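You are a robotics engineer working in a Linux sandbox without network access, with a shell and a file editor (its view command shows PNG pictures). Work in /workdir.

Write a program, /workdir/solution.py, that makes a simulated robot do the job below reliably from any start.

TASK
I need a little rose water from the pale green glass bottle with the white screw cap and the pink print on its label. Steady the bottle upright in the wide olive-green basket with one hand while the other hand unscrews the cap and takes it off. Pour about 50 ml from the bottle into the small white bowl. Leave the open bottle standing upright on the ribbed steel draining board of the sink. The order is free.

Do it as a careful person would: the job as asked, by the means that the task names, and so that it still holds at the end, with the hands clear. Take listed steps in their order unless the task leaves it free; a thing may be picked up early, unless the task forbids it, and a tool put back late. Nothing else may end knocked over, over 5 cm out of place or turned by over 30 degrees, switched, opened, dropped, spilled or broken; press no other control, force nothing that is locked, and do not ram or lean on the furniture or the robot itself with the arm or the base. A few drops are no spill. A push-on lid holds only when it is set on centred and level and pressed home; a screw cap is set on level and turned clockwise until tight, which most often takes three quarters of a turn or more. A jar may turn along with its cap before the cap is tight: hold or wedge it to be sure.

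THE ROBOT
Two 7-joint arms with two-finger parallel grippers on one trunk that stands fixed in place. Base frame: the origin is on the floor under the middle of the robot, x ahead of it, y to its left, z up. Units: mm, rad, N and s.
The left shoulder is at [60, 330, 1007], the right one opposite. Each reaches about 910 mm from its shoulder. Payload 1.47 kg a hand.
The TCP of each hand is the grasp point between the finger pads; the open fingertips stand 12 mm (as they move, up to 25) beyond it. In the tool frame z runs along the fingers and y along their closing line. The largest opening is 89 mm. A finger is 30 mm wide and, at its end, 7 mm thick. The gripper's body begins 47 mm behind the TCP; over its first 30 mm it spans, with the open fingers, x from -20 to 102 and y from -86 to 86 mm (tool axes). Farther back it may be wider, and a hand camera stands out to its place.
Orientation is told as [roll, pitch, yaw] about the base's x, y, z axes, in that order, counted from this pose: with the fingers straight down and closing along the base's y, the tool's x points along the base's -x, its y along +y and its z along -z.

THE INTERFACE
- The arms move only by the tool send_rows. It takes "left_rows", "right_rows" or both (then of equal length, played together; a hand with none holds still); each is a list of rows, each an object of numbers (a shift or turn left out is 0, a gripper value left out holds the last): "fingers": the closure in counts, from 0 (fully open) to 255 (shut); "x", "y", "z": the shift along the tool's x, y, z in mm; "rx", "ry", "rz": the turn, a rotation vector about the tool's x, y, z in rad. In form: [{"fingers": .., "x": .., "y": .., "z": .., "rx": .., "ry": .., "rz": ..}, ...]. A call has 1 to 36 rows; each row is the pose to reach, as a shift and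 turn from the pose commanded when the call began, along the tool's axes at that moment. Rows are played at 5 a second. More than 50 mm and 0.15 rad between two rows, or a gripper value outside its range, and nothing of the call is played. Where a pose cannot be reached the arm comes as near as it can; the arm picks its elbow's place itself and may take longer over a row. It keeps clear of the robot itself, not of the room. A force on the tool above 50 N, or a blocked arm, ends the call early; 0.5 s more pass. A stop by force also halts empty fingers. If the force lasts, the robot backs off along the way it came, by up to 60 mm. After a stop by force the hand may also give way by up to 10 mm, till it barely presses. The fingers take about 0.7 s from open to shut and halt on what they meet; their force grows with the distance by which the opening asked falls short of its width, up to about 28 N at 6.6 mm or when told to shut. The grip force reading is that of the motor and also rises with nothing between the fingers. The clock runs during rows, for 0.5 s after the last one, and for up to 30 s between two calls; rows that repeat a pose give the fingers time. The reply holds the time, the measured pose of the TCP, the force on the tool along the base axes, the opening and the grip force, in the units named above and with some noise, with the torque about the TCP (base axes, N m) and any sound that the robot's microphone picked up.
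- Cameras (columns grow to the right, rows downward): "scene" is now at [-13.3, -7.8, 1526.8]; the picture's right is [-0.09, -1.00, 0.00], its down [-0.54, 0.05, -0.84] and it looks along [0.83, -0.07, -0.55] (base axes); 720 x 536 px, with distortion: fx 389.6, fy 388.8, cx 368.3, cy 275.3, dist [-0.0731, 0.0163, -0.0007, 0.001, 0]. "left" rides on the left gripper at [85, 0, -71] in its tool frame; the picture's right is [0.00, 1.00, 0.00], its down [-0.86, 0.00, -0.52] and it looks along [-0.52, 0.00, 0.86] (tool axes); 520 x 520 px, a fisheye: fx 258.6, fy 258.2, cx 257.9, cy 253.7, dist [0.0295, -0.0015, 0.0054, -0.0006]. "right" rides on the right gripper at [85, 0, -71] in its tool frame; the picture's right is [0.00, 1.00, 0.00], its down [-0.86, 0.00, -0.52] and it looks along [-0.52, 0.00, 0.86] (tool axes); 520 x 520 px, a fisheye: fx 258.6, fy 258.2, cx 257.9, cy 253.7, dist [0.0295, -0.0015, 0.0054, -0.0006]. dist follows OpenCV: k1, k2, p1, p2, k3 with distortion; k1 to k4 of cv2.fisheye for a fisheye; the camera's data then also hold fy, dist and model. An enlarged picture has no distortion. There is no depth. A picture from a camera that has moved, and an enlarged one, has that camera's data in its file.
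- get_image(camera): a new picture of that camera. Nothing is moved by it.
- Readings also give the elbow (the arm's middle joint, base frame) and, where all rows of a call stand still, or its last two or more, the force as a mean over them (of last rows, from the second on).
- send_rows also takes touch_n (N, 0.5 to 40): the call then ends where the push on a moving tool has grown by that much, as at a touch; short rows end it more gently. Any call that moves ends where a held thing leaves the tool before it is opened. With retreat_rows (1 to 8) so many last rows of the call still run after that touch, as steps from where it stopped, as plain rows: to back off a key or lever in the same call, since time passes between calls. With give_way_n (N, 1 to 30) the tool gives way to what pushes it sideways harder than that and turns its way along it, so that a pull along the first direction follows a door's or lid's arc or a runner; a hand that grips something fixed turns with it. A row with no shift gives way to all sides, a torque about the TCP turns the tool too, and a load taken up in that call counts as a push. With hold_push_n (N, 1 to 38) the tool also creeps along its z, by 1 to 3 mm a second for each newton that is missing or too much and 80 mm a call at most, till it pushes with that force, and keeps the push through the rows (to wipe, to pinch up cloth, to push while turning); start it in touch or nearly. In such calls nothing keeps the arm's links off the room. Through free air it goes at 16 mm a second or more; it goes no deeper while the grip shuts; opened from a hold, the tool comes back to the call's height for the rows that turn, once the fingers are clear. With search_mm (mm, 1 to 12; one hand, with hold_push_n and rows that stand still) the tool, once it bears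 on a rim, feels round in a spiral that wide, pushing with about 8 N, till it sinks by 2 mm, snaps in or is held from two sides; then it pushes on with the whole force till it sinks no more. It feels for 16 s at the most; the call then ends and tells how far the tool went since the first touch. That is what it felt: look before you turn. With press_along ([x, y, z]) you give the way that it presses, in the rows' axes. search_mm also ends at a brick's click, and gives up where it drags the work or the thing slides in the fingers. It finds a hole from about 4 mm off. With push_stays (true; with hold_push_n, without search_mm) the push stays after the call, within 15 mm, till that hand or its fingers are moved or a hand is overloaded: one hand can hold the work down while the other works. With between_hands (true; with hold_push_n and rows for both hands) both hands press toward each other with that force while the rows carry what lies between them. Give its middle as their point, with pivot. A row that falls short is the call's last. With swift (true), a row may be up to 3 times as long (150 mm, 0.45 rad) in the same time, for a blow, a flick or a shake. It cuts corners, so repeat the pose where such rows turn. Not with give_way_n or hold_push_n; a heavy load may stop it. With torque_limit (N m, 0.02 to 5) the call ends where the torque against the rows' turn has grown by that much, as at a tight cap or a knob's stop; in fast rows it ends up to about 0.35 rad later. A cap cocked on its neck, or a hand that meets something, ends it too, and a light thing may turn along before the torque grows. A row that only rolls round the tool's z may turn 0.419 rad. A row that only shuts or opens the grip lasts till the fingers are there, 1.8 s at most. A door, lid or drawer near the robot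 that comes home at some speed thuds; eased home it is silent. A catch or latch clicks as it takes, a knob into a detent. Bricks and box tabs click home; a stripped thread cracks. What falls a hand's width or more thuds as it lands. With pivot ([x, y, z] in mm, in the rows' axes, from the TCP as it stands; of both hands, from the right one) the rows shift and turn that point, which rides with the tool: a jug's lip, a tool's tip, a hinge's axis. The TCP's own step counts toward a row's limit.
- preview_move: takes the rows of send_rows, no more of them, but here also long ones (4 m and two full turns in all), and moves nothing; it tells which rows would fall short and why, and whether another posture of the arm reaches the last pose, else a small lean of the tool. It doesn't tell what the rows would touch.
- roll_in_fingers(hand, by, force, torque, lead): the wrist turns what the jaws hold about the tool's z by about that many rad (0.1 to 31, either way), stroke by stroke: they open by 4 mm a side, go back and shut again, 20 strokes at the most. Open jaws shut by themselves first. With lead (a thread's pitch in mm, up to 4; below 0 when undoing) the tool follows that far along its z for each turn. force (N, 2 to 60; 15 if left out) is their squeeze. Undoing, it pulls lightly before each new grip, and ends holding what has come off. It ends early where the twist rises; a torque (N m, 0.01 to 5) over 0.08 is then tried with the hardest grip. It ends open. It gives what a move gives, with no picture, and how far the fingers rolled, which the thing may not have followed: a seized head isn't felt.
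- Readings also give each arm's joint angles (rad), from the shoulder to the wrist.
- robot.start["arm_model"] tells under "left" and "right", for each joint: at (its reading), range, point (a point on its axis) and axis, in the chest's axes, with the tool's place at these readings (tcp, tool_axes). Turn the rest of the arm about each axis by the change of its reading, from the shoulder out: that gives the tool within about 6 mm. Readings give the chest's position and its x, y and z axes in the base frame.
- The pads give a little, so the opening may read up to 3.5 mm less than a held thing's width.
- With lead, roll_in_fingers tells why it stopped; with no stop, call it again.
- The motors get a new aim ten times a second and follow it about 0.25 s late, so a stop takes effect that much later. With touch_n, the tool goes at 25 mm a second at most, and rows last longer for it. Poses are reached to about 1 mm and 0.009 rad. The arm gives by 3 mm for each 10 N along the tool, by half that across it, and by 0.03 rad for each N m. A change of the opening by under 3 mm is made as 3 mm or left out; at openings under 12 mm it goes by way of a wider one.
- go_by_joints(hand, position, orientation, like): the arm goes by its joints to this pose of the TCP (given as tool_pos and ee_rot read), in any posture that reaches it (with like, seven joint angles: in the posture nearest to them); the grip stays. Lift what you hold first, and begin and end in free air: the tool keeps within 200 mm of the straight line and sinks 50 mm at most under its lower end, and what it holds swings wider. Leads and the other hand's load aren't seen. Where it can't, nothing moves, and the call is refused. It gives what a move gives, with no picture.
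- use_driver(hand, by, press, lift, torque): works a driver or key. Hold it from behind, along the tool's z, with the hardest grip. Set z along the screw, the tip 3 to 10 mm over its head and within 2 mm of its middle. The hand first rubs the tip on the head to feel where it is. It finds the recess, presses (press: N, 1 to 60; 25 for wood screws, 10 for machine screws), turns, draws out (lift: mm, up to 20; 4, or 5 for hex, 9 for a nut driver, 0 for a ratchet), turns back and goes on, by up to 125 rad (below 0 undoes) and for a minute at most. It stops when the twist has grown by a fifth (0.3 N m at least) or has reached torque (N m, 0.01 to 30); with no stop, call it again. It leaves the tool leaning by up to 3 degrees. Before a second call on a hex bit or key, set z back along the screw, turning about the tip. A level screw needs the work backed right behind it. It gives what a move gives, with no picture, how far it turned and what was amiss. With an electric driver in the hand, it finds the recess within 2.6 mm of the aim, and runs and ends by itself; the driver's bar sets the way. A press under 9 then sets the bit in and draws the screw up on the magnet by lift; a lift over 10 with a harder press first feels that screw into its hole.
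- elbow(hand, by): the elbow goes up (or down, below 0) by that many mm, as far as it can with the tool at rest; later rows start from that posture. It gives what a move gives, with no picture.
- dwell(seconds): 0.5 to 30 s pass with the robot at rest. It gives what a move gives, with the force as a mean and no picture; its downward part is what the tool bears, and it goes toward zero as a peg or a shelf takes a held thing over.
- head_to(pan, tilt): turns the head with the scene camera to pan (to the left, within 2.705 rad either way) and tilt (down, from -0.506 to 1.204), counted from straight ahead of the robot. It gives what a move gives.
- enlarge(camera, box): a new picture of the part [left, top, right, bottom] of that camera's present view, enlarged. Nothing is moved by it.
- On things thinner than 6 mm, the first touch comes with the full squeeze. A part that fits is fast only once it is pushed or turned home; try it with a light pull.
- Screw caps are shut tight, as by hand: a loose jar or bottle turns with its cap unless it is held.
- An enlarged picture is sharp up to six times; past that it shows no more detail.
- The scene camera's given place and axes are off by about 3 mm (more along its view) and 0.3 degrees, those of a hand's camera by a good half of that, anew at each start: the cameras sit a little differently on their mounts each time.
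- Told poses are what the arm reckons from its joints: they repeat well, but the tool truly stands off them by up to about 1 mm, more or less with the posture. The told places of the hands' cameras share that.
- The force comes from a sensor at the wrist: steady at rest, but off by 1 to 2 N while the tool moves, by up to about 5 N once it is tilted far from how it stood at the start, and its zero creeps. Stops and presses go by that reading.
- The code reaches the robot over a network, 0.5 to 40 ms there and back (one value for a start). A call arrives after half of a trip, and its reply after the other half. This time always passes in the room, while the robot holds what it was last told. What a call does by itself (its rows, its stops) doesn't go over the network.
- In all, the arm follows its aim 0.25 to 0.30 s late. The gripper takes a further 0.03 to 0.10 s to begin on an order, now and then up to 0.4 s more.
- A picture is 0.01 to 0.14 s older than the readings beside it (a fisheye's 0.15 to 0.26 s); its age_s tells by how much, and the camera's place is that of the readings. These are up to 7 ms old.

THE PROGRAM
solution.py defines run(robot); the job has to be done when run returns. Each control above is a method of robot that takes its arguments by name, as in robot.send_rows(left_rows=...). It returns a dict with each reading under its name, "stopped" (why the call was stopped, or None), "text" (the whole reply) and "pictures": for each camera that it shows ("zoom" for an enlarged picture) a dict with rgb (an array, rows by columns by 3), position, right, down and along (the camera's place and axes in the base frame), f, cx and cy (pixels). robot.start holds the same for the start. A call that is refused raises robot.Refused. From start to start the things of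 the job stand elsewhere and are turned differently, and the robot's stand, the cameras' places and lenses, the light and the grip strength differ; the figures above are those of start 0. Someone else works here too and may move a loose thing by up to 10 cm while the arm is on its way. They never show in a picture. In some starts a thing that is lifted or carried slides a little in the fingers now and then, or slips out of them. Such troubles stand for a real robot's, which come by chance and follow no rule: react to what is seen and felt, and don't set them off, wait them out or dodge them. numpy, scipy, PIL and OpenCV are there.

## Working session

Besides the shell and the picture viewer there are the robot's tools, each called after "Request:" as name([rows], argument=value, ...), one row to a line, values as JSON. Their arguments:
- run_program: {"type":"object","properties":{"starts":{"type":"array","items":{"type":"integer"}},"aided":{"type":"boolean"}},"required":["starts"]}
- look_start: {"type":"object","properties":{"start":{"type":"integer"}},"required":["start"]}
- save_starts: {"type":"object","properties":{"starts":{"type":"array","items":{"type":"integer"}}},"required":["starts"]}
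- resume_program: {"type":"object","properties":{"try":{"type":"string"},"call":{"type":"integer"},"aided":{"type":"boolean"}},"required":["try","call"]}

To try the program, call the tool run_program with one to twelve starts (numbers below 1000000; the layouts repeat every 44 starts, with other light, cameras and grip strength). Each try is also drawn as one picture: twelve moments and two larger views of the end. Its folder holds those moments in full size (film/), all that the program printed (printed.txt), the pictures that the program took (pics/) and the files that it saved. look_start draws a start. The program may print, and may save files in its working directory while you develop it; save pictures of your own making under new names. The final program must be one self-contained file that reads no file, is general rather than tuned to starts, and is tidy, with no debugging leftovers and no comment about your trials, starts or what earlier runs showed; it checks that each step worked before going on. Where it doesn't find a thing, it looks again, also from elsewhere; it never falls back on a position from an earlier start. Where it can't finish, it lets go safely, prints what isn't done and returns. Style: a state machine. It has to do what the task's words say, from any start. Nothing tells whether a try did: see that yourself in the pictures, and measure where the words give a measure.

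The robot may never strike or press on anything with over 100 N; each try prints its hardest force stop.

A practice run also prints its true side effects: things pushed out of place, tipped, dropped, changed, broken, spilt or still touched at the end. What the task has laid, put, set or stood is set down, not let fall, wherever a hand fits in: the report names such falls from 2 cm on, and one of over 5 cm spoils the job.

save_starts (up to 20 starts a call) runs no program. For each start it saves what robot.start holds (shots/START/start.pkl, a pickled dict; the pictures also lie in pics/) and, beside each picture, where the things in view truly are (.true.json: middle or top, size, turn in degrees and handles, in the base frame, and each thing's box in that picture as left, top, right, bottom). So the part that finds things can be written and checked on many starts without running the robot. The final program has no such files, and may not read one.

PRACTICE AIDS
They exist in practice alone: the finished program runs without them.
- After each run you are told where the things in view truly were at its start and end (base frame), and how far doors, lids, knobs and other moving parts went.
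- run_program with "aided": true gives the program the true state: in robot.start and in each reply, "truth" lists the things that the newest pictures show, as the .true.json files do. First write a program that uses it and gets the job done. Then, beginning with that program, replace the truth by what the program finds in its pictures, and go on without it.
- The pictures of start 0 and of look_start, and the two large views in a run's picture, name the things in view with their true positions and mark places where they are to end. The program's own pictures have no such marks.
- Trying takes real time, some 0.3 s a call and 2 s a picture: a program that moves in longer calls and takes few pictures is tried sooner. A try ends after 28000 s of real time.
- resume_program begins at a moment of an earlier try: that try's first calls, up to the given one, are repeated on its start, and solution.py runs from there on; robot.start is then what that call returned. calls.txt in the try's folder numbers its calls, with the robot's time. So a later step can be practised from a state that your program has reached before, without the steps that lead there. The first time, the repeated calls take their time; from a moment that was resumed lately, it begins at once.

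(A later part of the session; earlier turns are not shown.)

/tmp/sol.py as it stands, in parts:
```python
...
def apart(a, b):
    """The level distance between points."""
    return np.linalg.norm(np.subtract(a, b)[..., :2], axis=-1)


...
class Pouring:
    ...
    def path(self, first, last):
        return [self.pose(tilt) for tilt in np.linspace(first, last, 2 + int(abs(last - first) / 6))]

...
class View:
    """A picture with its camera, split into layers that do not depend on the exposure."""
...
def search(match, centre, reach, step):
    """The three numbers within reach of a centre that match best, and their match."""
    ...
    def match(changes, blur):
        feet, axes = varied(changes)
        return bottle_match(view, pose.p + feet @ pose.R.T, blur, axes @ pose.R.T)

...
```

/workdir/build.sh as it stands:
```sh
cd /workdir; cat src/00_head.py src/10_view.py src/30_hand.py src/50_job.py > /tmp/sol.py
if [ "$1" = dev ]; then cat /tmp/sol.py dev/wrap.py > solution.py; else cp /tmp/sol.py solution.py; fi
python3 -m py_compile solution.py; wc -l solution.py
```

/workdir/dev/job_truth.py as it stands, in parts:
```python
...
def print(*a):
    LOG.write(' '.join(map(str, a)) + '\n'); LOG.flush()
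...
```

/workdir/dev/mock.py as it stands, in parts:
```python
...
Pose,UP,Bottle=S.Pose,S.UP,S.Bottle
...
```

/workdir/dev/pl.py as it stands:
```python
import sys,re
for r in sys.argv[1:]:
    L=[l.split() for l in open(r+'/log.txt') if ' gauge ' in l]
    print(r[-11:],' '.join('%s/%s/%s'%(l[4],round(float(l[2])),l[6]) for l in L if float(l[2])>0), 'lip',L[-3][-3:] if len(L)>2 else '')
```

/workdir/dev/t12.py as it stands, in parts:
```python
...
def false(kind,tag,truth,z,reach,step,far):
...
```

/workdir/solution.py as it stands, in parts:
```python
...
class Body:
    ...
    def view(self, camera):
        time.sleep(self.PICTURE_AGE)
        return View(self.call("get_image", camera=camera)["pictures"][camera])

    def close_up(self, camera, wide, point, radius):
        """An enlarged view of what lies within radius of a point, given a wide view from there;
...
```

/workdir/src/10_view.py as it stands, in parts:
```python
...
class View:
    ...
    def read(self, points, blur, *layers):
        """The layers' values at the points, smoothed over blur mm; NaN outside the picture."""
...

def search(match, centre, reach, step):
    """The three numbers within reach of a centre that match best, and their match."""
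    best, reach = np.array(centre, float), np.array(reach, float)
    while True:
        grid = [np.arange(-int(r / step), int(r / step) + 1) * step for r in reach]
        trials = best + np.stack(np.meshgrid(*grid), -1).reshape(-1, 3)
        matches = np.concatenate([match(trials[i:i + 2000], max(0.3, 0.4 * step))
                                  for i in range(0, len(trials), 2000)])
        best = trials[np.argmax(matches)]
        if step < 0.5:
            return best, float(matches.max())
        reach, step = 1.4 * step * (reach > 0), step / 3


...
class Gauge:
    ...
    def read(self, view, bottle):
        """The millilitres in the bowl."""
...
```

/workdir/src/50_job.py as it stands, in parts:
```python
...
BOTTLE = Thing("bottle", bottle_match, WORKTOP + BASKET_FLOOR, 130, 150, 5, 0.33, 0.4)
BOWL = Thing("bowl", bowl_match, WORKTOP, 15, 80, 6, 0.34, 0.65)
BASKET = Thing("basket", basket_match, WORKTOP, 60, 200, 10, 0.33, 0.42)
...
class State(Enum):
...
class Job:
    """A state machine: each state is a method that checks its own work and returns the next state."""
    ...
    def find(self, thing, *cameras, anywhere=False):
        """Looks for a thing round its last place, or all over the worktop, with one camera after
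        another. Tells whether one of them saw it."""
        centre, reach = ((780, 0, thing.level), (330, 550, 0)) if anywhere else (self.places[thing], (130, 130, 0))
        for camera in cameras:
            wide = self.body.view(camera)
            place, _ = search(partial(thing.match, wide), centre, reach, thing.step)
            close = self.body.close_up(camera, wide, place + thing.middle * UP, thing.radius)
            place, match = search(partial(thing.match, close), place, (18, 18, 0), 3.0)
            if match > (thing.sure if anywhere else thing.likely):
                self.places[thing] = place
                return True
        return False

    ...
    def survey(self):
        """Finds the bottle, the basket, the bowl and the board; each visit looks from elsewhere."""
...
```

View /tmp/m.png

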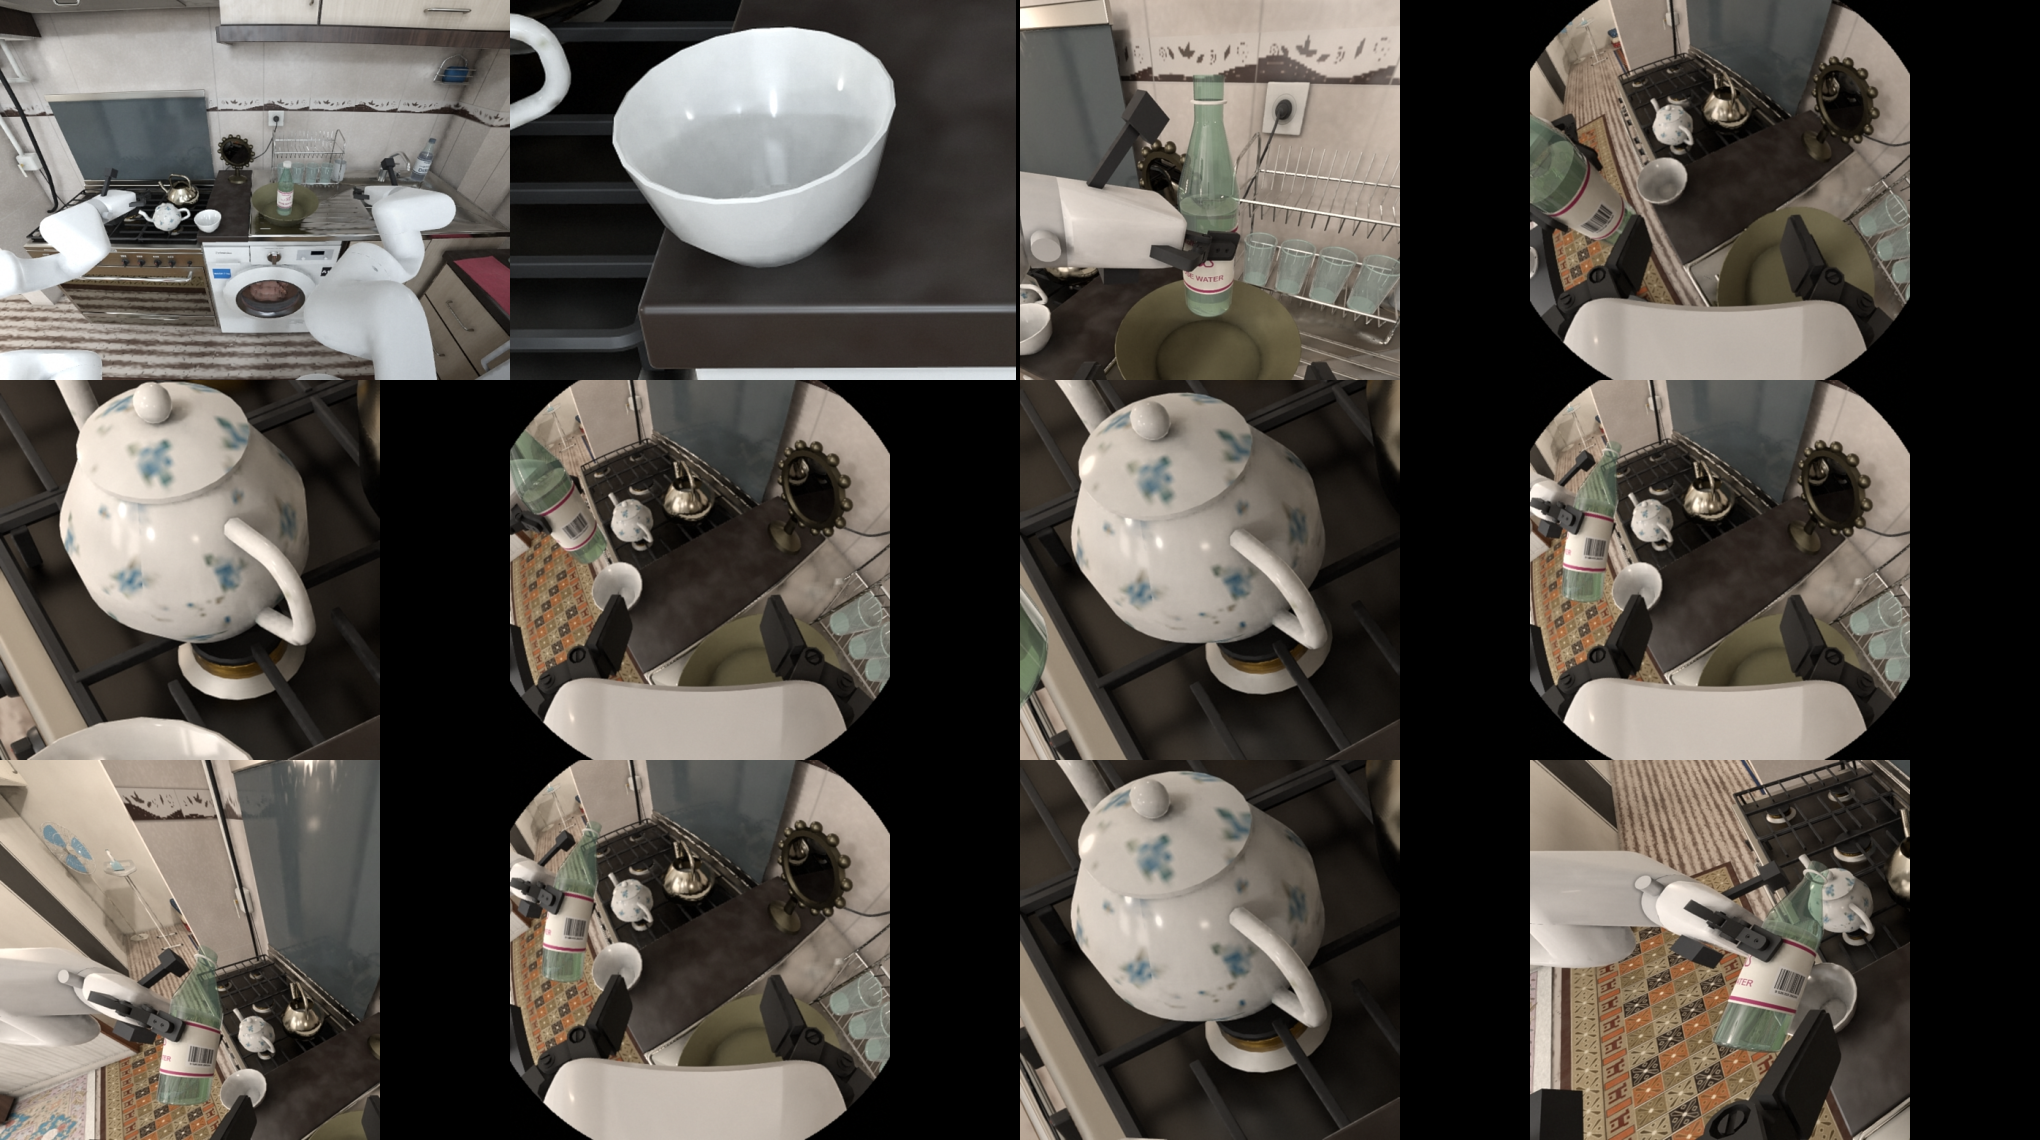

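```bash
cd /workdir && cat > /tmp/b1.py <<'E'
import sys,json,glob; sys.path.insert(0,'/tmp'); from sol import *
from PIL import Image
def load(p):
    d=json.load(open(p+'.json')); d=d.get('camera',d) if isinstance(d.get('camera'),dict) else d
    d['rgb']=np.array(Image.open(p+'.png').convert('RGB')); return d
if __name__=='__main__':
    print(json.load(open('runs/024_start37/pics/072_right.json')))
    W=np.array([698,216,890.])
    for n in ('009_scene','010_zoom','072_right','073_zoom','079_right','080_zoom','084_right','085_zoom','090_right','091_zoom','097_right','098_zoom','103_right','104_zoom','108_right','109_zoom'):
        v=View(load('runs/024_start37/pics/'+n))
        a,q=search(partial(bowl_match,v),W,(18,18,0),3.0); b,r=search(partial(bowl_match,v),W,(200,260,0),6)
        print(n,a.round(),'%.2f'%q,b.round(),'%.2f'%r)
E
python3 /tmp/b1.py; python3 - <<'E'
import glob,re,collections,numpy as np
S=collections.defaultdict(list)
for f in glob.glob('/workdir/runs/02[0-3]_*/log.txt'):
    for l in open(f):
        m=re.search(r'find (\w+) \d+_(\w+) \[.*?\] q (\S+) err \[(.*?)\]',l)
        if m: S[m[1],m[2]].append((float(m[3]),np.hypot(*eval(m[4])),f.split('/')[3]))
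for k,v in sorted(S.items()):
    q=np.array([x[0] for x in v]); e=np.array([x[1] for x in v]); print(k,len(v),'q',np.percentile(q,[0,5,50,100]).round(2),'err',np.percentile(e,[50,95,100]).round(),min(v)[2])
E
```

```text
{'position': [696.3, -11.0, 1274.4], 'right': [0.8528, -0.5221, 0.0017], 'down': [-0.4566, -0.7474, -0.4825], 'along': [0.2533, 0.4108, -0.8759], 'f': 258.6, 'cx': 257.9, 'cy': 253.7, 'fy': 258.2, 'dist': [0.0295, -0.0015, 0.0054, -0.0006], 'model': 'fisheye', 'age_s': 0.174}
009_scene [702. 223. 890.] 0.49 [702. 223. 890.] 0.49
010_zoom [696. 219. 890.] 0.96 [696. 219. 890.] 0.96
072_right [698. 218. 890.] 0.28 [784. 358. 890.] 0.34
073_zoom [698. 215. 890.] 0.05 [786. 355. 890.] 0.39
079_right [698. 218. 890.] 0.27 [795. 361. 890.] 0.35
080_zoom [683. 237. 890.] -0.22 [797. 359. 890.] 0.37
084_right [698. 218. 890.] 0.26 [795. 361. 890.] 0.34
085_zoom [686. 229. 890.] -0.20 [797. 358. 890.] 0.37
090_right [697. 218. 890.] 0.13 [794. 359. 890.] 0.25
091_zoom [682. 238. 890.] -0.22 [792. 355. 890.] 0.26
097_right [698. 215. 890.] 0.19 [794. 370. 890.] 0.29
098_zoom [717. 238. 890.] -0.23 [795. 368. 890.] 0.36
103_right [698. 215. 890.] 0.18 [793. 369. 890.] 0.34
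104_zoom [717. 237. 890.] -0.22 [796. 368. 890.] 0.36
108_right [693. 222. 890.] 0.06 [792. 369. 890.] 0.25
109_zoom [675. 193. 890.] -0.25 [791. 392. 890.] 0.22
('basket', 'lift_left') 43 q [0.46 0.49 0.58 0.65] err [4. 6. 7.] 023_start69
('basket', 'lift_left_z') 43 q [0.47 0.5  0.64 0.7 ] err [ 4.  9. 16.] 021_start8
('basket', 'lift_right') 48 q [0.51 0.54 0.6  0.64] err [4. 6. 7.] 021_start74
('basket', 'lift_right_z') 48 q [0.46 0.53 0.66 0.72] err [ 2.  8. 10.] 021_start74
('basket', 'survey_scene') 40 q [0.46 0.49 0.56 0.64] err [ 6. 14. 16.] 021_start75
('basket', 'survey_scene_z') 40 q [0.62 0.65 0.7  0.74] err [ 6. 13. 18.] 021_start65
('basket', 'to_basket_left') 2 q [0.56 0.56 0.56 0.57] err [2. 3. 3.] 023_start63
('basket', 'to_basket_left_z') 2 q [0.63 0.63 0.64 0.64] err [4. 4. 4.] 023_start63
('basket', 'to_basket_right') 47 q [0.55 0.59 0.66 0.71] err [4. 6. 7.] 020_start10
('basket', 'to_basket_right_z') 47 q [0.53 0.57 0.75 0.79] err [ 3.  9. 21.] 021_start74
('bottle', 'check_right') 43 q [0.31 0.35 0.39 0.47] err [2. 5. 7.] 022_start67
('bottle', 'check_right_z') 43 q [0.4  0.45 0.52 0.65] err [2. 4. 7.] 022_start67
('bottle', 'grasp_left') 220 q [0.38 0.4  0.51 0.6 ] err [2. 5. 6.] 023_start71
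('bottle', 'grasp_left_z') 110 q [0.52 0.54 0.67 0.81] err [2. 5. 6.] 023_start61
('bottle', 'grasp_right') 192 q [0.34 0.37 0.47 0.56] err [2. 5. 9.] 022_start67
('bottle', 'grasp_right_z') 96 q [0.46 0.54 0.64 0.74] err [2. 5. 9.] 022_start67
('bottle', 'survey_scene') 48 q [0.28 0.31 0.36 0.52] err [ 5. 13. 18.] 021_start75
('bottle', 'survey_scene_z') 48 q [0.81 0.81 0.84 0.86] err [ 5. 13. 15.] 020_start14
('bowl', 'aim_right') 44 q [0.21 0.25 0.4  0.55] err [4. 8. 9.] 020_start19
('bowl', 'aim_right_z') 44 q [0.5  0.51 0.79 0.87] err [2. 6. 7.] 022_start49
('bowl', 'survey_scene') 48 q [0.36 0.4  0.46 0.63] err [ 7. 15. 22.] 022_start48
('bowl', 'survey_scene_z') 48 q [0.87 0.92 0.95 0.98] err [ 6. 15. 17.] 022_start48
('bowl', 'tip_right') 76 q [0.25 0.28 0.36 0.54] err [3. 7. 9.] 022_start67
('bowl', 'tip_right_z') 76 q [0.45 0.51 0.64 0.84] err [2. 6. 8.] 022_start48
```

```bash
cd /workdir && cat > /tmp/b2.py <<'E'
import sys,glob,pickle; sys.path.insert(0,'/tmp'); from sol import *
from multiprocessing import Pool
def peaks(match,centre,reach,step,n=4):
    grid=[np.arange(-int(r/step),int(r/step)+1)*step for r in reach]
    T=np.array(centre,float)+np.stack(np.meshgrid(*grid),-1).reshape(-1,3)
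    M=np.concatenate([match(T[i:i+2000],0.4*step) for i in range(0,len(T),2000)]); out=[]
    for _ in range(n):
        i=np.argmax(M); out.append((T[i],M[i])); M=np.where(apart(T,T[i])<60,-9,M)
    return out
def one(f):
    p=pickle.load(open(f,'rb')); t=p['allt'].get('white bowl')
    if not t: return None
    W=np.array([*t['centre'][:2],890.]); v=View(p)
    c,r=((780,0,890),(330,550,0)) if 'survey' in f else (W+[3,-2,0],(130,130,0))
    P=peaks(partial(bowl_match,v),c,r,6)
    true=[q for x,q in P if apart(x,W)<30]; false=[q for x,q in P if apart(x,W)>=30]
    return f,(true or [-1])[0],false[0],false[1]
if __name__=='__main__':
    fs=[]
    for d in sorted(glob.glob('runs/02[0-3]_*')):
        for l in open(d+'/log.txt'):
            w=l.split()
            if len(w)>3 and w[1:3]==['find','bowl'] and not w[3].endswith('_z'): fs.append(d+'/'+w[3]+'.pkl')
    R=[r for r in Pool(4).map(one,fs) if r]
    for k in ('survey','aim','tip'):
        S=sorted([r for r in R if k in r[0]],key=lambda r:r[1]-r[2])
        print(k,len(S),'true',np.percentile([r[1] for r in S],[0,5,50]).round(2),'false',np.percentile([r[2] for r in S],[50,95,100]).round(2))
        for r in S[:4]: print('   ',r[0],np.round(r[1:],2))
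E
nproc; time python3 /tmp/b2.py
```

```text
2
survey 48 true [0.68 0.69 0.82] false [0.57 0.61 0.66]
    runs/022_start48/008_survey_scene.pkl [0.69 0.59 0.44]
    runs/021_start64/008_survey_scene.pkl [0.7  0.59 0.5 ]
    runs/021_start73/008_survey_scene.pkl [0.69 0.57 0.44]
    runs/020_start8/008_survey_scene.pkl [0.69 0.57 0.48]
aim 44 true [0.35 0.39 0.64] false [0.19 0.32 0.36]
    runs/023_start69/064_aim_right.pkl [0.41 0.32 0.11]
    runs/022_start25/062_aim_right.pkl [0.38 0.27 0.07]
    runs/022_start49/057_aim_right.pkl [0.46 0.34 0.11]
    runs/022_start48/057_aim_right.pkl [0.42 0.28 0.1 ]
tip 76 true [0.41 0.43 0.55] false [0.2  0.32 0.35]
    runs/023_start69/068_tip_right.pkl [0.41 0.33 0.07]
    runs/022_start25/066_tip_right.pkl [0.41 0.29 0.07]
    runs/022_start49/061_tip_right.pkl [0.46 0.34 0.11]
    runs/022_start49/066_tip_right.pkl [0.49 0.35 0.26]
real	0m6.744s
user	0m10.885s
sys	0m2.072s
```

```bash
cd /workdir && python3 - <<'E'
def sub(f,a,b):
    s=open(f).read(); assert s.count(a)==1,(f,a,s.count(a)); open(f,'w').write(s.replace(a,b))
sub('src/10_view.py','''def search(match, centre, reach, step):
    """The three numbers within reach of a centre that match best, and their match."""
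    best, reach = np.array(centre, float), np.array(reach, float)
    while True:
        grid = [np.arange(-int(r / step), int(r / step) + 1) * step for r in reach]
        trials = best + np.stack(np.meshgrid(*grid), -1).reshape(-1, 3)
        matches = np.concatenate([match(trials[i:i + 2000], max(0.3, 0.4 * step))
                                  for i in range(0, len(trials), 2000)])
        best = trials[np.argmax(matches)]
        if step < 0.5:
            return best, float(matches.max())
        reach, step = 1.4 * step * (reach > 0), step / 3
''','''def scan(match, centre, reach, step):
    """A grid of three numbers each within reach of a centre, and how well each of them matches."""
    ticks = [np.arange(-int(r / step), int(r / step) + 1) * step for r in reach]
    grid = np.array(centre, float) + np.stack(np.meshgrid(*ticks), -1).reshape(-1, 3)
    return grid, np.concatenate([match(grid[i:i + 2000], max(0.3, 0.4 * step)) for i in range(0, len(grid), 2000)])


def search(match, centre, reach, step):
    """The three numbers within reach of a centre that match best, and their match."""
    while True:
        grid, matches = scan(match, centre, reach, step)
        centre = grid[np.argmax(matches)]
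        if step < 0.5:
            return centre, float(matches.max())
        reach, step = 1.4 * step * np.sign(reach), step / 3


def candidates(match, centre, reach, step):
    """The three places that match best, in that order and well apart from each other."""
    grid, matches = scan(match, centre, reach, step)
    for _ in range(3):
        best = grid[np.argmax(matches)]
        matches[apart(grid, best) < 60] = -np.inf
        yield search(match, best, 1.4 * step * np.sign(reach), step / 3)[0]
''')
sub('src/50_job.py','''        another. Tells whether one of them saw it."""''','''        another, and closely at each candidate. Tells whether one of them saw it."""''')
sub('src/50_job.py','''            place, _ = search(partial(thing.match, wide), centre, reach, thing.step)
            close = self.body.close_up(camera, wide, place + thing.middle * UP, thing.radius)
            place, match = search(partial(thing.match, close), place, (18, 18, 0), 3.0)
            if match > (thing.sure if anywhere else thing.likely):
                self.places[thing] = place
                return True
''','''            for guess in candidates(partial(thing.match, wide), centre, reach, thing.step):
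                close = self.body.close_up(camera, wide, guess + thing.middle * UP, thing.radius)
                place, match = search(partial(thing.match, close), guess, (18, 18, 0), 3.0)
                if match > (thing.sure if anywhere or apart(place, centre) > 45 else thing.likely):
                    self.places[thing] = place
                    return True
''')
E
cat > dev/decoy.py <<'E'

def run(robot):
    job = Job(robot); job.visits[State.SURVEY] = 1; job.survey(); b = job.body
    for thing, cams in ((BOWL, ('scene', 'right', 'left')), (BOTTLE, ('scene', 'right', 'left')), (BASKET, ('scene', 'right'))):
        for cam in cams:
            wide = b.view(cam); out = []
            for g in candidates(partial(thing.match, wide), (780, 0, thing.level), (330, 550, 0), thing.step):
                close = b.close_up(cam, wide, g + thing.middle * UP, thing.radius)
                p, q = search(partial(thing.match, close), g, (18, 18, 0), 3.0)
                out.append((round(float(apart(p, job.places[thing]))), round(q, 2)))
            open('decoy.txt', 'a').write(repr((thing.name, cam, out)) + '\n')
E
sh build.sh && cat dev/decoy.py >> solution.py && grep -n "search\|find" dev/mock.py | cut -c1-170
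```

```text
942 solution.py
152:def search(match,centre,reach,step):
159:S.search=search
```

Request:
run_program(starts=[37,48,25,69,8,36], aided=true)

```text
start 37: the program ran to its end; ended at 17 s after 42 calls; force stops 0; side effects: none; picture: runs/025_start37/film.png
truly, at the start (base frame, mm): bottle of rose water middle [810.0, -110.0, 1018.0], turned -90.0 degrees; white bowl middle [698.0, 216.0, 920.0], turned 4.0 degrees; draining board top [790.0, -250.0, 890.0], turned -90.0 degrees
truly, at the end (base frame, mm): bottle of rose water middle [810.0, -110.0, 1018.0], turned -90.0 degrees; white bowl middle [698.0, 216.0, 920.0], turned 4.0 degrees; draining board top [790.0, -250.0, 890.0], turned -90.0 degrees; teapot lid middle [805.0, 443.0, 927.0], turned -90.0 degrees; china teapot middle [804.0, 448.0, 868.0], turned 100.0 degrees; lid middle [810.0, -110.0, 1137.0], turned -90.0 degrees; washer start key middle [650.0, -290.0, 755.0], slid to -0.0 (shut 0.0, open 3.0); herb basket middle [810.0, -110.0, 929.0], turned -90.0 degrees; washer power key middle [650.0, -190.0, 755.0], slid to -0.0 (shut 0.0, open 3.0); back right burner knob middle [676.0, 420.0, 690.0], turned to 0.0 degrees (shut 0.0, open 160.0)
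truly, parts that move: back right burner knob turns from 0 (shut) to 160 (open) degrees: 0 at the start, 0 to 0 on the way, 0 at the end; washer start key slides from 0 (shut) to 3 (open) mm: -0 at the start, -0 to -0 on the way, -0 at the end; washer power key slides from 0 (shut) to 3 (open) mm: -0 at the start, -0 to -0 on the way, -0 at the end

start 48: the program ran to its end; ended at 15 s after 42 calls; force stops 0; side effects: none; picture: runs/025_start48/film.png
truly, at the start (base frame, mm): bottle of rose water middle [810.0, -60.0, 1018.0], turned -90.0 degrees; white bowl middle [949.0, 206.0, 920.0], turned 104.0 degrees; draining board top [790.0, -200.0, 890.0], turned -90.0 degrees
truly, at the end (base frame, mm): bottle of rose water middle [810.0, -60.0, 1018.0], turned -90.0 degrees; white bowl middle [949.0, 206.0, 920.0], turned 104.0 degrees; draining board top [790.0, -200.0, 890.0], turned -90.0 degrees; teapot lid middle [805.0, 493.0, 927.0], turned -90.0 degrees; china teapot middle [804.0, 498.0, 868.0], turned 100.0 degrees; lid middle [810.0, -60.0, 1137.0], turned -90.0 degrees; washer start key middle [650.0, -240.0, 755.0], slid to -0.0 (shut 0.0, open 3.0); herb basket middle [810.0, -60.0, 929.0], turned -90.0 degrees; detergent drawer middle [717.0, 194.0, 763.0], slid to 0.0 (shut 0.0, open 160.0); minute timer middle [676.0, 385.0, 690.0], turned to 0.0 degrees (shut 0.0, open 300.0); back right burner knob middle [676.0, 470.0, 690.0], turned to 0.0 degrees (shut 0.0, open 160.0)
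truly, parts that move: detergent drawer slides from 0 (shut) to 160 (open) mm: 0 at the start, 0 to 0 on the way, 0 at the end; minute timer turns from 0 (shut) to 300 (open) degrees: 0 at the start, 0 to 0 on the way, 0 at the end; back right burner knob turns from 0 (shut) to 160 (open) degrees: 0 at the start, 0 to 0 on the way, 0 at the end; washer start key slides from 0 (shut) to 3 (open) mm: -0 at the start, -0 to -0 on the way, -0 at the end

start 25: the program ran to its end; ended at 16 s after 42 calls; force stops 0; side effects: none; picture: runs/025_start25/film.png
truly, at the start (base frame, mm): bottle of rose water middle [810.0, -10.0, 1018.0], turned -90.0 degrees; white bowl middle [707.0, 311.0, 920.0], turned -59.0 degrees; draining board top [790.0, -150.0, 890.0], turned -90.0 degrees
truly, at the end (base frame, mm): bottle of rose water middle [810.0, -10.0, 1018.0], turned -90.0 degrees; white bowl middle [707.0, 311.0, 920.0], turned -59.0 degrees; draining board top [790.0, -150.0, 890.0], turned -90.0 degrees; teapot lid middle [805.0, 543.0, 927.0], turned -90.0 degrees; china teapot middle [804.0, 548.0, 868.0], turned 100.0 degrees; lid middle [810.0, -10.0, 1137.0], turned -90.0 degrees; detergent drawer middle [717.0, 244.0, 763.0], slid to 0.0 (shut 0.0, open 160.0); washer start key middle [650.0, -190.0, 755.0], slid to -0.0 (shut 0.0, open 3.0); minute timer middle [676.0, 435.0, 690.0], turned to 0.0 degrees (shut 0.0, open 300.0)
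truly, parts that move: detergent drawer slides from 0 (shut) to 160 (open) mm: 0 at the start, 0 to 0 on the way, 0 at the end; minute timer turns from 0 (shut) to 300 (open) degrees: 0 at the start, 0 to 0 on the way, 0 at the end; washer start key slides from 0 (shut) to 3 (open) mm: -0 at the start, -0 to -0 on the way, -0 at the end

start 69: the program ran to its end; ended at 16 s after 42 calls; force stops 0; side effects: none; picture: runs/025_start69/film.png
truly, at the start (base frame, mm): bottle of rose water middle [810.0, -10.0, 1018.0], turned -90.0 degrees; white bowl middle [707.0, 311.0, 920.0], turned -59.0 degrees; draining board top [790.0, -150.0, 890.0], turned -90.0 degrees
truly, at the end (base frame, mm): bottle of rose water middle [810.0, -10.0, 1018.0], turned -90.0 degrees; white bowl middle [707.0, 311.0, 920.0], turned -59.0 degrees; draining board top [790.0, -150.0, 890.0], turned -90.0 degrees; teapot lid middle [805.0, 543.0, 927.0], turned -90.0 degrees; china teapot middle [804.0, 548.0, 868.0], turned 100.0 degrees; lid middle [810.0, -10.0, 1137.0], turned -90.0 degrees; detergent drawer middle [717.0, 244.0, 763.0], slid to 0.0 (shut 0.0, open 160.0); washer start key middle [650.0, -190.0, 755.0], slid to -0.0 (shut 0.0, open 3.0); minute timer middle [676.0, 435.0, 690.0], turned to 0.0 degrees (shut 0.0, open 300.0)
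truly, parts that move: detergent drawer slides from 0 (shut) to 160 (open) mm: 0 at the start, 0 to 0 on the way, 0 at the end; minute timer turns from 0 (shut) to 300 (open) degrees: 0 at the start, 0 to 0 on the way, 0 at the end; washer start key slides from 0 (shut) to 3 (open) mm: -0 at the start, -0 to -0 on the way, -0 at the end

start 8: the program ran to its end; ended at 16 s after 42 calls; force stops 0; side effects: none; picture: runs/025_start8/film.png
truly, at the start (base frame, mm): bottle of rose water middle [760.0, -60.0, 1018.0], turned -90.0 degrees; white bowl middle [917.0, 244.0, 920.0], turned -174.0 degrees; draining board top [740.0, -200.0, 890.0], turned -90.0 degrees
truly, at the end (base frame, mm): bottle of rose water middle [760.0, -60.0, 1018.0], turned -90.0 degrees; white bowl middle [917.0, 244.0, 920.0], turned -174.0 degrees; draining board top [740.0, -200.0, 890.0], turned -90.0 degrees; teapot lid middle [755.0, 493.0, 927.0], turned -90.0 degrees; china teapot middle [754.0, 498.0, 868.0], turned 100.0 degrees; lid middle [760.0, -60.0, 1137.0], turned -90.0 degrees; washer start key middle [600.0, -240.0, 755.0], slid to -0.0 (shut 0.0, open 3.0); herb basket middle [760.0, -60.0, 929.0], turned -90.0 degrees; detergent drawer middle [667.0, 194.0, 763.0], slid to 0.0 (shut 0.0, open 160.0); steel kettle middle [952.0, 499.0, 905.0], turned 75.0 degrees; minute timer middle [626.0, 385.0, 690.0], turned to 0.0 degrees (shut 0.0, open 300.0); back right burner knob middle [626.0, 470.0, 690.0], turned to 0.0 degrees (shut 0.0, open 160.0); washer power key middle [600.0, -140.0, 755.0], slid to -0.0 (shut 0.0, open 3.0)
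truly, parts that move: detergent drawer slides from 0 (shut) to 160 (open) mm: 0 at the start, 0 to 0 on the way, 0 at the end; minute timer turns from 0 (shut) to 300 (open) degrees: 0 at the start, 0 to 0 on the way, 0 at the end; back right burner knob turns from 0 (shut) to 160 (open) degrees: 0 at the start, 0 to 0 on the way, 0 at the end; washer start key slides from 0 (shut) to 3 (open) mm: -0 at the start, -0 to -0 on the way, -0 at the end; washer power key slides from 0 (shut) to 3 (open) mm: -0 at the start, -0 to -0 on the way, -0 at the end

start 36: the program ran to its end; ended at 16 s after 41 calls; force stops 0; side effects: none; picture: runs/025_start36/film.png
truly, at the start (base frame, mm): bottle of rose water middle [710.0, -110.0, 1018.0], turned -90.0 degrees; white bowl middle [623.0, 203.0, 920.0], turned 96.0 degrees; draining board top [690.0, -250.0, 890.0], turned -90.0 degrees
truly, at the end (base frame, mm): bottle of rose water middle [710.0, -110.0, 1018.0], turned -90.0 degrees; white bowl middle [623.0, 203.0, 920.0], turned 96.0 degrees; draining board top [690.0, -250.0, 890.0], turned -90.0 degrees; teapot lid middle [705.0, 443.0, 927.0], turned -90.0 degrees; lid middle [710.0, -110.0, 1137.0], turned -90.0 degrees; china teapot middle [704.0, 448.0, 868.0], turned 100.0 degrees; herb basket middle [710.0, -110.0, 929.0], turned -90.0 degrees; steel kettle middle [902.0, 449.0, 905.0], turned 75.0 degrees; washer start key middle [550.0, -290.0, 755.0], slid to -0.0 (shut 0.0, open 3.0); washer power key middle [550.0, -190.0, 755.0], slid to -0.0 (shut 0.0, open 3.0); tumbler middle [951.0, -357.0, 963.0], turned -26.0 degrees; tumbler middle [950.0, -278.0, 963.0], turned -132.0 degrees; back right burner knob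 middle [576.0, 420.0, 690.0], turned to 0.0 degrees (shut 0.0, open 160.0); front right burner knob middle [576.0, 490.0, 690.0], turned to 0.0 degrees (shut 0.0, open 160.0); minute timer middle [576.0, 335.0, 690.0], turned to 0.0 degrees (shut 0.0, open 300.0)
truly, parts that move: back right burner knob turns from 0 (shut) to 160 (open) degrees: 0 at the start, 0 to 0 on the way, 0 at the end; front right burner knob turns from 0 (shut) to 160 (open) degrees: 0 at the start, 0 to 0 on the way, 0 at the end; minute timer turns from 0 (shut) to 300 (open) degrees: 0 at the start, 0 to 0 on the way, 0 at the end; washer start key slides from 0 (shut) to 3 (open) mm: -0 at the start, -0 to -0 on the way, -0 at the end; washer power key slides from 0 (shut) to 3 (open) mm: -0 at the start, -0 to -0 on the way, -0 at the end
```

```bash
cd /workdir && cat runs/025_*/decoy.txt | sort -s -t, -k1,2; sed -n 145,165p dev/mock.py
```

```text
('basket', 'right', [(14, 0.62), (22, 0.39), (70, 0.32)])
('basket', 'right', [(5, 0.71), (42, 0.28), (35, 0.26)])
('basket', 'right', [(7, 0.62), (15, 0.43), (23, 0.36)])
('basket', 'right', [(3, 0.63), (51, 0.31), (44, 0.4)])
('basket', 'right', [(6, 0.49), (22, 0.39), (74, 0.26)])
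('basket', 'right', [(4, 0.62), (46, 0.32), (179, 0.25)])
('basket', 'scene', [(0, 0.69), (79, 0.3), (134, 0.24)])
('basket', 'scene', [(0, 0.72), (74, 0.36), (115, 0.3)])
('basket', 'scene', [(0, 0.7), (117, 0.27), (95, 0.31)])
('basket', 'scene', [(0, 0.71), (86, 0.34), (526, 0.26)])
('basket', 'scene', [(1, 0.67), (78, 0.29), (132, 0.24)])
('basket', 'scene', [(0, 0.73), (75, 0.34), (112, 0.3)])
('bottle', 'left', [(8, 0.73), (58, 0.25), (320, 0.16)])
('bottle', 'left', [(355, 0.18), (5, 0.21), (123, 0.11)])
('bottle', 'left', [(2, 0.79), (68, 0.24), (375, 0.17)])
('bottle', 'left', [(4, 0.81), (64, 0.29), (175, 0.28)])
('bottle', 'left', [(5, 0.73), (48, 0.19), (153, 0.23)])
('bottle', 'left', [(10, 0.68), (339, 0.16), (55, 0.19)])
('bottle', 'right', [(9, 0.68), (246, 0.17), (531, 0.14)])
('bottle', 'right', [(6, 0.62), (34, 0.14), (171, 0.16)])
('bottle', 'right', [(3, 0.65), (482, 0.2), (212, 0.17)])
('bottle', 'right', [(3, 0.69), (513, 0.17), (230, 0.18)])
('bottle', 'right', [(1, 0.66), (251, 0.16), (558, 0.12)])
('bottle', 'right', [(4, 0.71), (208, 0.17), (507, 0.12)])
('bottle', 'scene', [(0, 0.83), (266, 0.16), (57, 0.16)])
('bottle', 'scene', [(0, 0.81), (239, 0.15), (206, 0.13)])
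('bottle', 'scene', [(0, 0.83), (272, 0.17), (365, 0.14)])
('bottle', 'scene', [(0, 0.86), (271, 0.17), (431, 0.1)])
('bottle', 'scene', [(0, 0.82), (267, 0.17), (58, 0.16)])
('bottle', 'scene', [(0, 0.85), (254, 0.16), (461, 0.07)])
('bowl', 'left', [(10, 0.51), (205, 0.19), (239, 0.28)])
('bowl', 'left', [(236, 0.56), (4, 0.67), (142, 0.22)])
('bowl', 'left', [(226, 0.39), (3, 0.74), (212, 0.21)])
('bowl', 'left', [(333, 0.41), (7, 0.79), (470, 0.21)])
('bowl', 'left', [(7, 0.49), (188, 0.24), (235, 0.25)])
('bowl', 'left', [(10, 0.86), (319, 0.34), (411, 0.2)])
('bowl', 'right', [(520, 0.21), (887, 0.23), (395, 0.19)])
('bowl', 'right', [(403, 0.19), (762, 0.21), (387, 0.3)])
('bowl', 'right', [(443, 0.22), (782, 0.24), (203, 0.16)])
('bowl', 'right', [(9, 0.6), (612, 0.22), (894, 0.23)])
('bowl', 'right', [(533, 0.23), (865, 0.24), (332, 0.17)])
('bowl', 'right', [(605, 0.21), (903, 0.25), (5, 0.49)])
('bowl', 'scene', [(0, 0.96), (174, 0.38), (153, 0.34)])
('bowl', 'scene', [(0, 0.97), (197, 0.38), (145, 0.31)])
('bowl', 'scene', [(0, 0.94), (187, 0.38), (134, 0.29)])
('bowl', 'scene', [(0, 0.88), (331, 0.4), (305, 0.35)])
('bowl', 'scene', [(0, 0.97), (174, 0.36), (152, 0.34)])
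('bowl', 'scene', [(0, 0.92), (305, 0.34), (294, 0.33)])
M=None
V=S.View
class View(V):
    def __init__(s,p): V.__init__(s,p); s.shape=p['shape'][:2]; s.name=p['name']
    def sees(s,*pts):
        uv=s.project(np.array(pts)); return (uv>0).all() and (uv<s.shape[::-1]).all()
S.View=View
def search(match,centre,reach,step):
    v=match.args[0]; f=match.func
    p,top={S.bottle_match:(M.b.foot,230),S.bowl_match:(M.W,60),S.basket_match:(M.C,78)}[f]
    ok=(np.abs(p-centre)[:2]<=np.array(reach)[:2]+8).all() and v.sees(p+45*UP,p+top*UP)
    if f is S.bottle_match and M.b.tilt>20: ok=False
    if not ok and step==3.0: M.note('unseen %s %s'%(f.__name__,v.name))
    return (S.at_height(p,centre[2])+M.rng.normal(0,2,3)*(1,1,0),.8) if ok else (np.array(centre,float),.1)
S.search=search
def fit_held(v,pose,held):
    if M.by is None: return held,.05
    if not v.sees(M.b.at(45),M.b.at(230)): M.note('held unseen '+v.name); return held,.05
    f,a=M.b.in_tool(pose); return Bottle((f+M.rng.normal(0,2,3))*(1,0,1),a*(1,0,1)),.6
S.fit_held=fit_held
def ribbed(v):
```

```bash
cd /workdir && python3 - <<'E'
s=open('dev/mock.py').read()
s=s.replace("S.search=search\n","S.search=search\nS.candidates=lambda m,c,r,s:[search(m,c,r,s)[0]]\n"); open('dev/mock.py','w').write(s)
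E
sh build.sh dev; python3 dev/mock.py 2>&1 | tail -3 | cut -c1-120; timeout 500 python3 dev/mock2.py moved 2>&1 | grep -v '{} \[\]\|held unseen\|topl' | cut -c1-170
```

```text
1006 solution.py
30 t 181 calls 180 pics 81 ml 54 bottle [ -44.3 -250.1    0. ] cap [  38.8 -321.3   -1.9] {} []
31 t 181 calls 180 pics 81 ml 54 bottle [ -44.3 -250.1    0. ] cap [  38.8 -321.3   -1.9] {} []
{'q2l': (0.39, 'grasp', 9), '-jumpl': (-0.28, 'release', 22), 'liml': (0.34, 'pour', 19), 'sparel': (21.55, 'tip', 28), 
== bottle moved
    survey grasp grasp unscrew lay_cap lift aim tip pour tip_back to_basket release grasp lift to_board release check
t 125 calls 106 pics 20 ml 287 bottle [-295.4  -61.2    0. ] cap [  39.4 -319.4   -1.7] {'unreachable left@grasp': 24, 'unreachable left@lift': 117, 'unreachable left@aim
== bottle moved late
    survey grasp grasp unscrew lay_cap lift aim tip pour tip_back to_basket release grasp lift to_board release check
== bottle moved R
    survey grasp unscrew lay_cap lift aim tip pour tip_back to_basket release grasp grasp lift to_board release check
== basket moved
    survey grasp grasp unscrew lay_cap lift aim tip pour tip_back to_basket release grasp lift to_board release check
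t 125 calls 106 pics 20 ml 287 bottle [-295.4  -61.2    0. ] cap [  39.4 -319.4   -1.7] {'unreachable left@grasp': 24, 'unreachable left@lift': 117, 'unreachable left@aim
== bowl moved
    survey grasp unscrew lay_cap lift aim aim tip pour tip_back to_basket release grasp lift to_board release check
t 191 calls 186 pics 84 ml 50 bottle [ -40.1 -249.3    0. ] cap [  38.9 -321.2   -1.9] {'unreachable left@tip_back': 138} []
== bowl moved late
    survey grasp unscrew lay_cap lift aim tip tip_back aim tip pour tip_back to_basket release grasp lift to_board release check
== basket moved late
    survey grasp unscrew lay_cap lift aim tip pour tip_back to_basket release grasp lift to_board release check
```

Request:
run_program(starts=[37,81,125], aided=true)

```text
start 37: the program ran to its end; ended at 194 s after 174 calls; force stops 0; side effects: none; picture: runs/026_start37/film.png
truly, at the start (base frame, mm): bottle of rose water middle [810.0, -110.0, 1018.0], turned -90.0 degrees; white bowl middle [698.0, 216.0, 920.0], turned 4.0 degrees; draining board top [790.0, -250.0, 890.0], turned -90.0 degrees
truly, at the end (base frame, mm): bottle of rose water middle [762.0, -349.0, 1014.0], turned -103.0 degrees; white bowl middle [698.0, 216.0, 920.0], turned 4.0 degrees; draining board top [790.0, -250.0, 890.0], turned -90.0 degrees; lid middle [847.0, -418.0, 898.0], turned 147.0 degrees; herb basket middle [810.0, -110.0, 929.0], turned -90.0 degrees; washer start key middle [650.0, -290.0, 755.0], slid to -0.0 (shut 0.0, open 3.0); programme dial middle [646.0, -60.0, 765.0], turned to 0.0 degrees (shut 0.0, open 120.0); washer power key middle [650.0, -190.0, 755.0], slid to -0.0 (shut 0.0, open 3.0); detergent drawer middle [717.0,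 144.0, 763.0], slid to 0.0 (shut 0.0, open 160.0)
truly, parts that move: back right burner knob turns from 0 (shut) to 160 (open) degrees: 0 at the start, 0 to 0 on the way, 0 at the end; programme dial turns from 0 (shut) to 120 (open) degrees: 0 at the start, 0 to 0 on the way, 0 at the end; detergent drawer slides from 0 (shut) to 160 (open) mm: 0 at the start, 0 to 0 on the way, 0 at the end; washer power key slides from 0 (shut) to 3 (open) mm: -0 at the start, -0 to -0 on the way, -0 at the end; sink tap lever turns from 0 (shut) to 35 (open) degrees: -0 at the start, -0 to -0 on the way, -0 at the end; minute timer turns from 0 (shut) to 300 (open) degrees: 0 at the start, 0 to 0 on the way, 0 at the end; washer start key slides from 0 (shut) to 3 (open) mm: -0 at the start, -0 to -0 on the way, -0 at the end
The cap is off.
The bowl holds about 49 ml.
The bottle stands on the draining board.

start 81: the program ran to its end; ended at 195 s after 177 calls; force stops 0; side effects: none; picture: runs/026_start81/film.png
truly, at the start (base frame, mm): bottle of rose water middle [810.0, -110.0, 1018.0], turned -90.0 degrees; white bowl middle [698.0, 216.0, 920.0], turned 4.0 degrees; draining board top [790.0, -250.0, 890.0], turned -90.0 degrees
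truly, at the end (base frame, mm): bottle of rose water middle [767.0, -351.0, 1014.0], turned -98.0 degrees; white bowl middle [698.0, 216.0, 920.0], turned 4.0 degrees; draining board top [790.0, -250.0, 890.0], turned -90.0 degrees; lid middle [856.0, -424.0, 898.0], turned 150.0 degrees; herb basket middle [810.0, -110.0, 929.0], turned -90.0 degrees; programme dial middle [646.0, -60.0, 765.0], turned to 0.0 degrees (shut 0.0, open 120.0); washer power key middle [650.0, -190.0, 755.0], slid to -0.0 (shut 0.0, open 3.0); detergent drawer middle [717.0, 144.0, 763.0], slid to 0.0 (shut 0.0, open 160.0)
truly, parts that move: back right burner knob turns from 0 (shut) to 160 (open) degrees: 0 at the start, 0 to 0 on the way, 0 at the end; programme dial turns from 0 (shut) to 120 (open) degrees: 0 at the start, 0 to 0 on the way, 0 at the end; detergent drawer slides from 0 (shut) to 160 (open) mm: 0 at the start, 0 to 0 on the way, 0 at the end; washer power key slides from 0 (shut) to 3 (open) mm: -0 at the start, -0 to -0 on the way, -0 at the end; sink tap lever turns from 0 (shut) to 35 (open) degrees: -0 at the start, -0 to -0 on the way, -0 at the end; minute timer turns from 0 (shut) to 300 (open) degrees: 0 at the start, 0 to 0 on the way, 0 at the end
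The cap is off.
The bowl holds about 47 ml.
The bottle stands on the draining board.

start 125: the program ran to its end; ended at 181 s after 170 calls; force stops 0; side effects: none; picture: runs/026_start125/film.png
truly, at the start (base frame, mm): bottle of rose water middle [810.0, -110.0, 1018.0], turned -90.0 degrees; white bowl middle [698.0, 216.0, 920.0], turned 4.0 degrees; draining board top [790.0, -250.0, 890.0], turned -90.0 degrees
truly, at the end (base frame, mm): bottle of rose water middle [748.0, -344.0, 1014.0], turned -101.0 degrees; white bowl middle [698.0, 216.0, 920.0], turned 4.0 degrees; draining board top [790.0, -250.0, 890.0], turned -90.0 degrees; lid middle [834.0, -417.0, 898.0], turned 148.0 degrees; herb basket middle [810.0, -110.0, 929.0], turned -90.0 degrees; washer start key middle [650.0, -290.0, 755.0], slid to -0.0 (shut 0.0, open 3.0); washer power key middle [650.0, -190.0, 755.0], slid to -0.0 (shut 0.0, open 3.0); programme dial middle [646.0, -60.0, 765.0], turned to 0.0 degrees (shut 0.0, open 120.0); detergent drawer middle [717.0, 144.0, 763.0], slid to 0.0 (shut 0.0, open 160.0)
truly, parts that move: back right burner knob turns from 0 (shut) to 160 (open) degrees: 0 at the start, 0 to 0 on the way, 0 at the end; washer start key slides from 0 (shut) to 3 (open) mm: -0 at the start, -0 to -0 on the way, -0 at the end; washer power key slides from 0 (shut) to 3 (open) mm: -0 at the start, -0 to -0 on the way, -0 at the end; programme dial turns from 0 (shut) to 120 (open) degrees: 0 at the start, 0 to 0 on the way, 0 at the end; detergent drawer slides from 0 (shut) to 160 (open) mm: 0 at the start, 0 to 0 on the way, 0 at the end; minute timer turns from 0 (shut) to 300 (open) degrees: 0 at the start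, 0 to 0 on the way, 0 at the end
The cap is off.
The bowl holds about 49 ml.
The bottle stands on the draining board.
```

```bash
cd /workdir && for d in runs/026_*; do echo "$d: $(grep STATE $d/log.txt | awk '{print $3}' | tr '\n' ' ')"; grep 'find bowl' $d/log.txt | cut -c8-100; done; python3 dev/pl.py runs/026_*; python3 - <<'E'
import pickle,glob,cv2,numpy as np
fs=sorted(glob.glob('/workdir/runs/026_start37/*_pour_right_z.pkl')); sel=sorted(glob.glob('/workdir/runs/026_start37/*_aim_right*.pkl'))[:3]+sorted(glob.glob('/workdir/runs/026_start37/*_pour_right.pkl'))+[fs[0],fs[len(fs)//2],fs[-3],fs[-1]]
ims=[cv2.resize(pickle.load(open(f,'rb'))['rgb'],(400,400)) for f in sel]
cv2.imwrite('/tmp/m.png',np.vstack([np.hstack(ims[:4]),np.hstack(ims[4:8])])[:,:,::-1])
E
```

```text
runs/026_start125: survey grasp unscrew lay_cap lift aim tip pour tip_back to_basket release grasp lift to_board release check 
   find bowl 008_survey_scene [705.0, 216.0] q 0.48 err [7.0, -0.0]
   find bowl 009_survey_scene_z [699.0, 212.0] q 0.97 err [1.0, -4.0]
   find bowl 057_aim_right [780.0, 349.0] q 0.22 err [82.0, 133.0]
   find bowl 058_aim_right_z [784.0, 355.0] q 0.36 err [86.0, 139.0]
   find bowl 058_aim_right_z [696.0, 219.0] q 0.19 err [-2.0, 3.0]
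   find bowl 059_aim_right_z [695.0, 216.0] q 0.50 err [-3.0, -0.0]
   find bowl 062_tip_right [781.0, 353.0] q 0.26 err [83.0, 137.0]
   find bowl 063_tip_right_z [784.0, 355.0] q 0.37 err [86.0, 139.0]
   find bowl 063_tip_right_z [696.0, 220.0] q 0.20 err [-2.0, 4.0]
   find bowl 064_tip_right_z [695.0, 215.0] q 0.50 err [-3.0, -1.0]
   find bowl 068_tip_right [696.0, 219.0] q 0.26 err [-2.0, 3.0]
   find bowl 069_tip_right_z [695.0, 215.0] q 0.50 err [-3.0, -1.0]
runs/026_start37: survey grasp unscrew lay_cap lift aim tip pour tip_back to_basket release grasp lift to_board release check 
   find bowl 008_survey_scene [702.0, 224.0] q 0.49 err [4.0, 8.0]
   find bowl 009_survey_scene_z [696.0, 219.0] q 0.95 err [-2.0, 3.0]
   find bowl 060_aim_right [783.0, 357.0] q 0.33 err [85.0, 141.0]
   find bowl 061_aim_right_z [786.0, 356.0] q 0.39 err [88.0, 140.0]
   find bowl 061_aim_right_z [697.0, 218.0] q 0.28 err [-1.0, 2.0]
   find bowl 062_aim_right_z [698.0, 215.0] q 0.53 err [-0.0, -1.0]
   find bowl 065_tip_right [698.0, 219.0] q 0.28 err [-0.0, 3.0]
   find bowl 066_tip_right_z [698.0, 215.0] q 0.54 err [-0.0, -1.0]
   find bowl 070_tip_right [698.0, 218.0] q 0.32 err [-0.0, 2.0]
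   find bowl 071_tip_right_z [698.0, 215.0] q 0.52 err [-0.0, -1.0]
runs/026_start81: survey grasp unscrew lay_cap lift aim tip pour tip_back to_basket release grasp lift to_board release check 
   find bowl 008_survey_scene [694.0, 217.0] q 0.59 err [-4.0, 1.0]
   find bowl 009_survey_scene_z [691.0, 214.0] q 0.97 err [-7.0, -2.0]
   find bowl 057_aim_right [698.0, 219.0] q 0.31 err [0.0, 3.0]
   find bowl 058_aim_right_z [698.0, 217.0] q 0.52 err [0.0, 1.0]
   find bowl 061_tip_right [698.0, 219.0] q 0.31 err [0.0, 3.0]
   find bowl 062_tip_right_z [698.0, 216.0] q 0.52 err [0.0, 0.0]
   find bowl 066_tip_right [698.0, 219.0] q 0.36 err [0.0, 3.0]
   find bowl 067_tip_right_z [698.0, 216.0] q 0.52 err [0.0, 0.0]
26_start125 92.7/7/9.50 93.3/12/9.20 93.3/25/9.30 93.3/31/9.20 93.3/34/9.00 93.3/38/8.90 79.5/49/8.70 lip ['[-9.0,', '-3.0,', '110.0]']
026_start37 91.7/10/10.20 91.7/18/10.10 91.7/22/10.20 91.7/24/10.20 91.7/30/10.00 91.7/33/9.90 91.7/35/9.90 91.7/40/10.00 91.7/42/10.00 79.3/49/10.10 lip ['[-8.0,', '-6.0,', '110.0]']
026_start81 91.0/10/9.20 91.1/16/9.20 91.1/19/9.10 91.1/22/9.00 91.1/24/9.10 91.1/30/8.90 91.1/34/8.90 91.1/39/8.90 79.0/44/8.40 90.1/44/8.70 90.6/44/8.80 90.9/44/8.80 91.6/51/8.60 79.2/47/8.50 lip ['[-7.0,', '-6.0,', '110.0]']
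```

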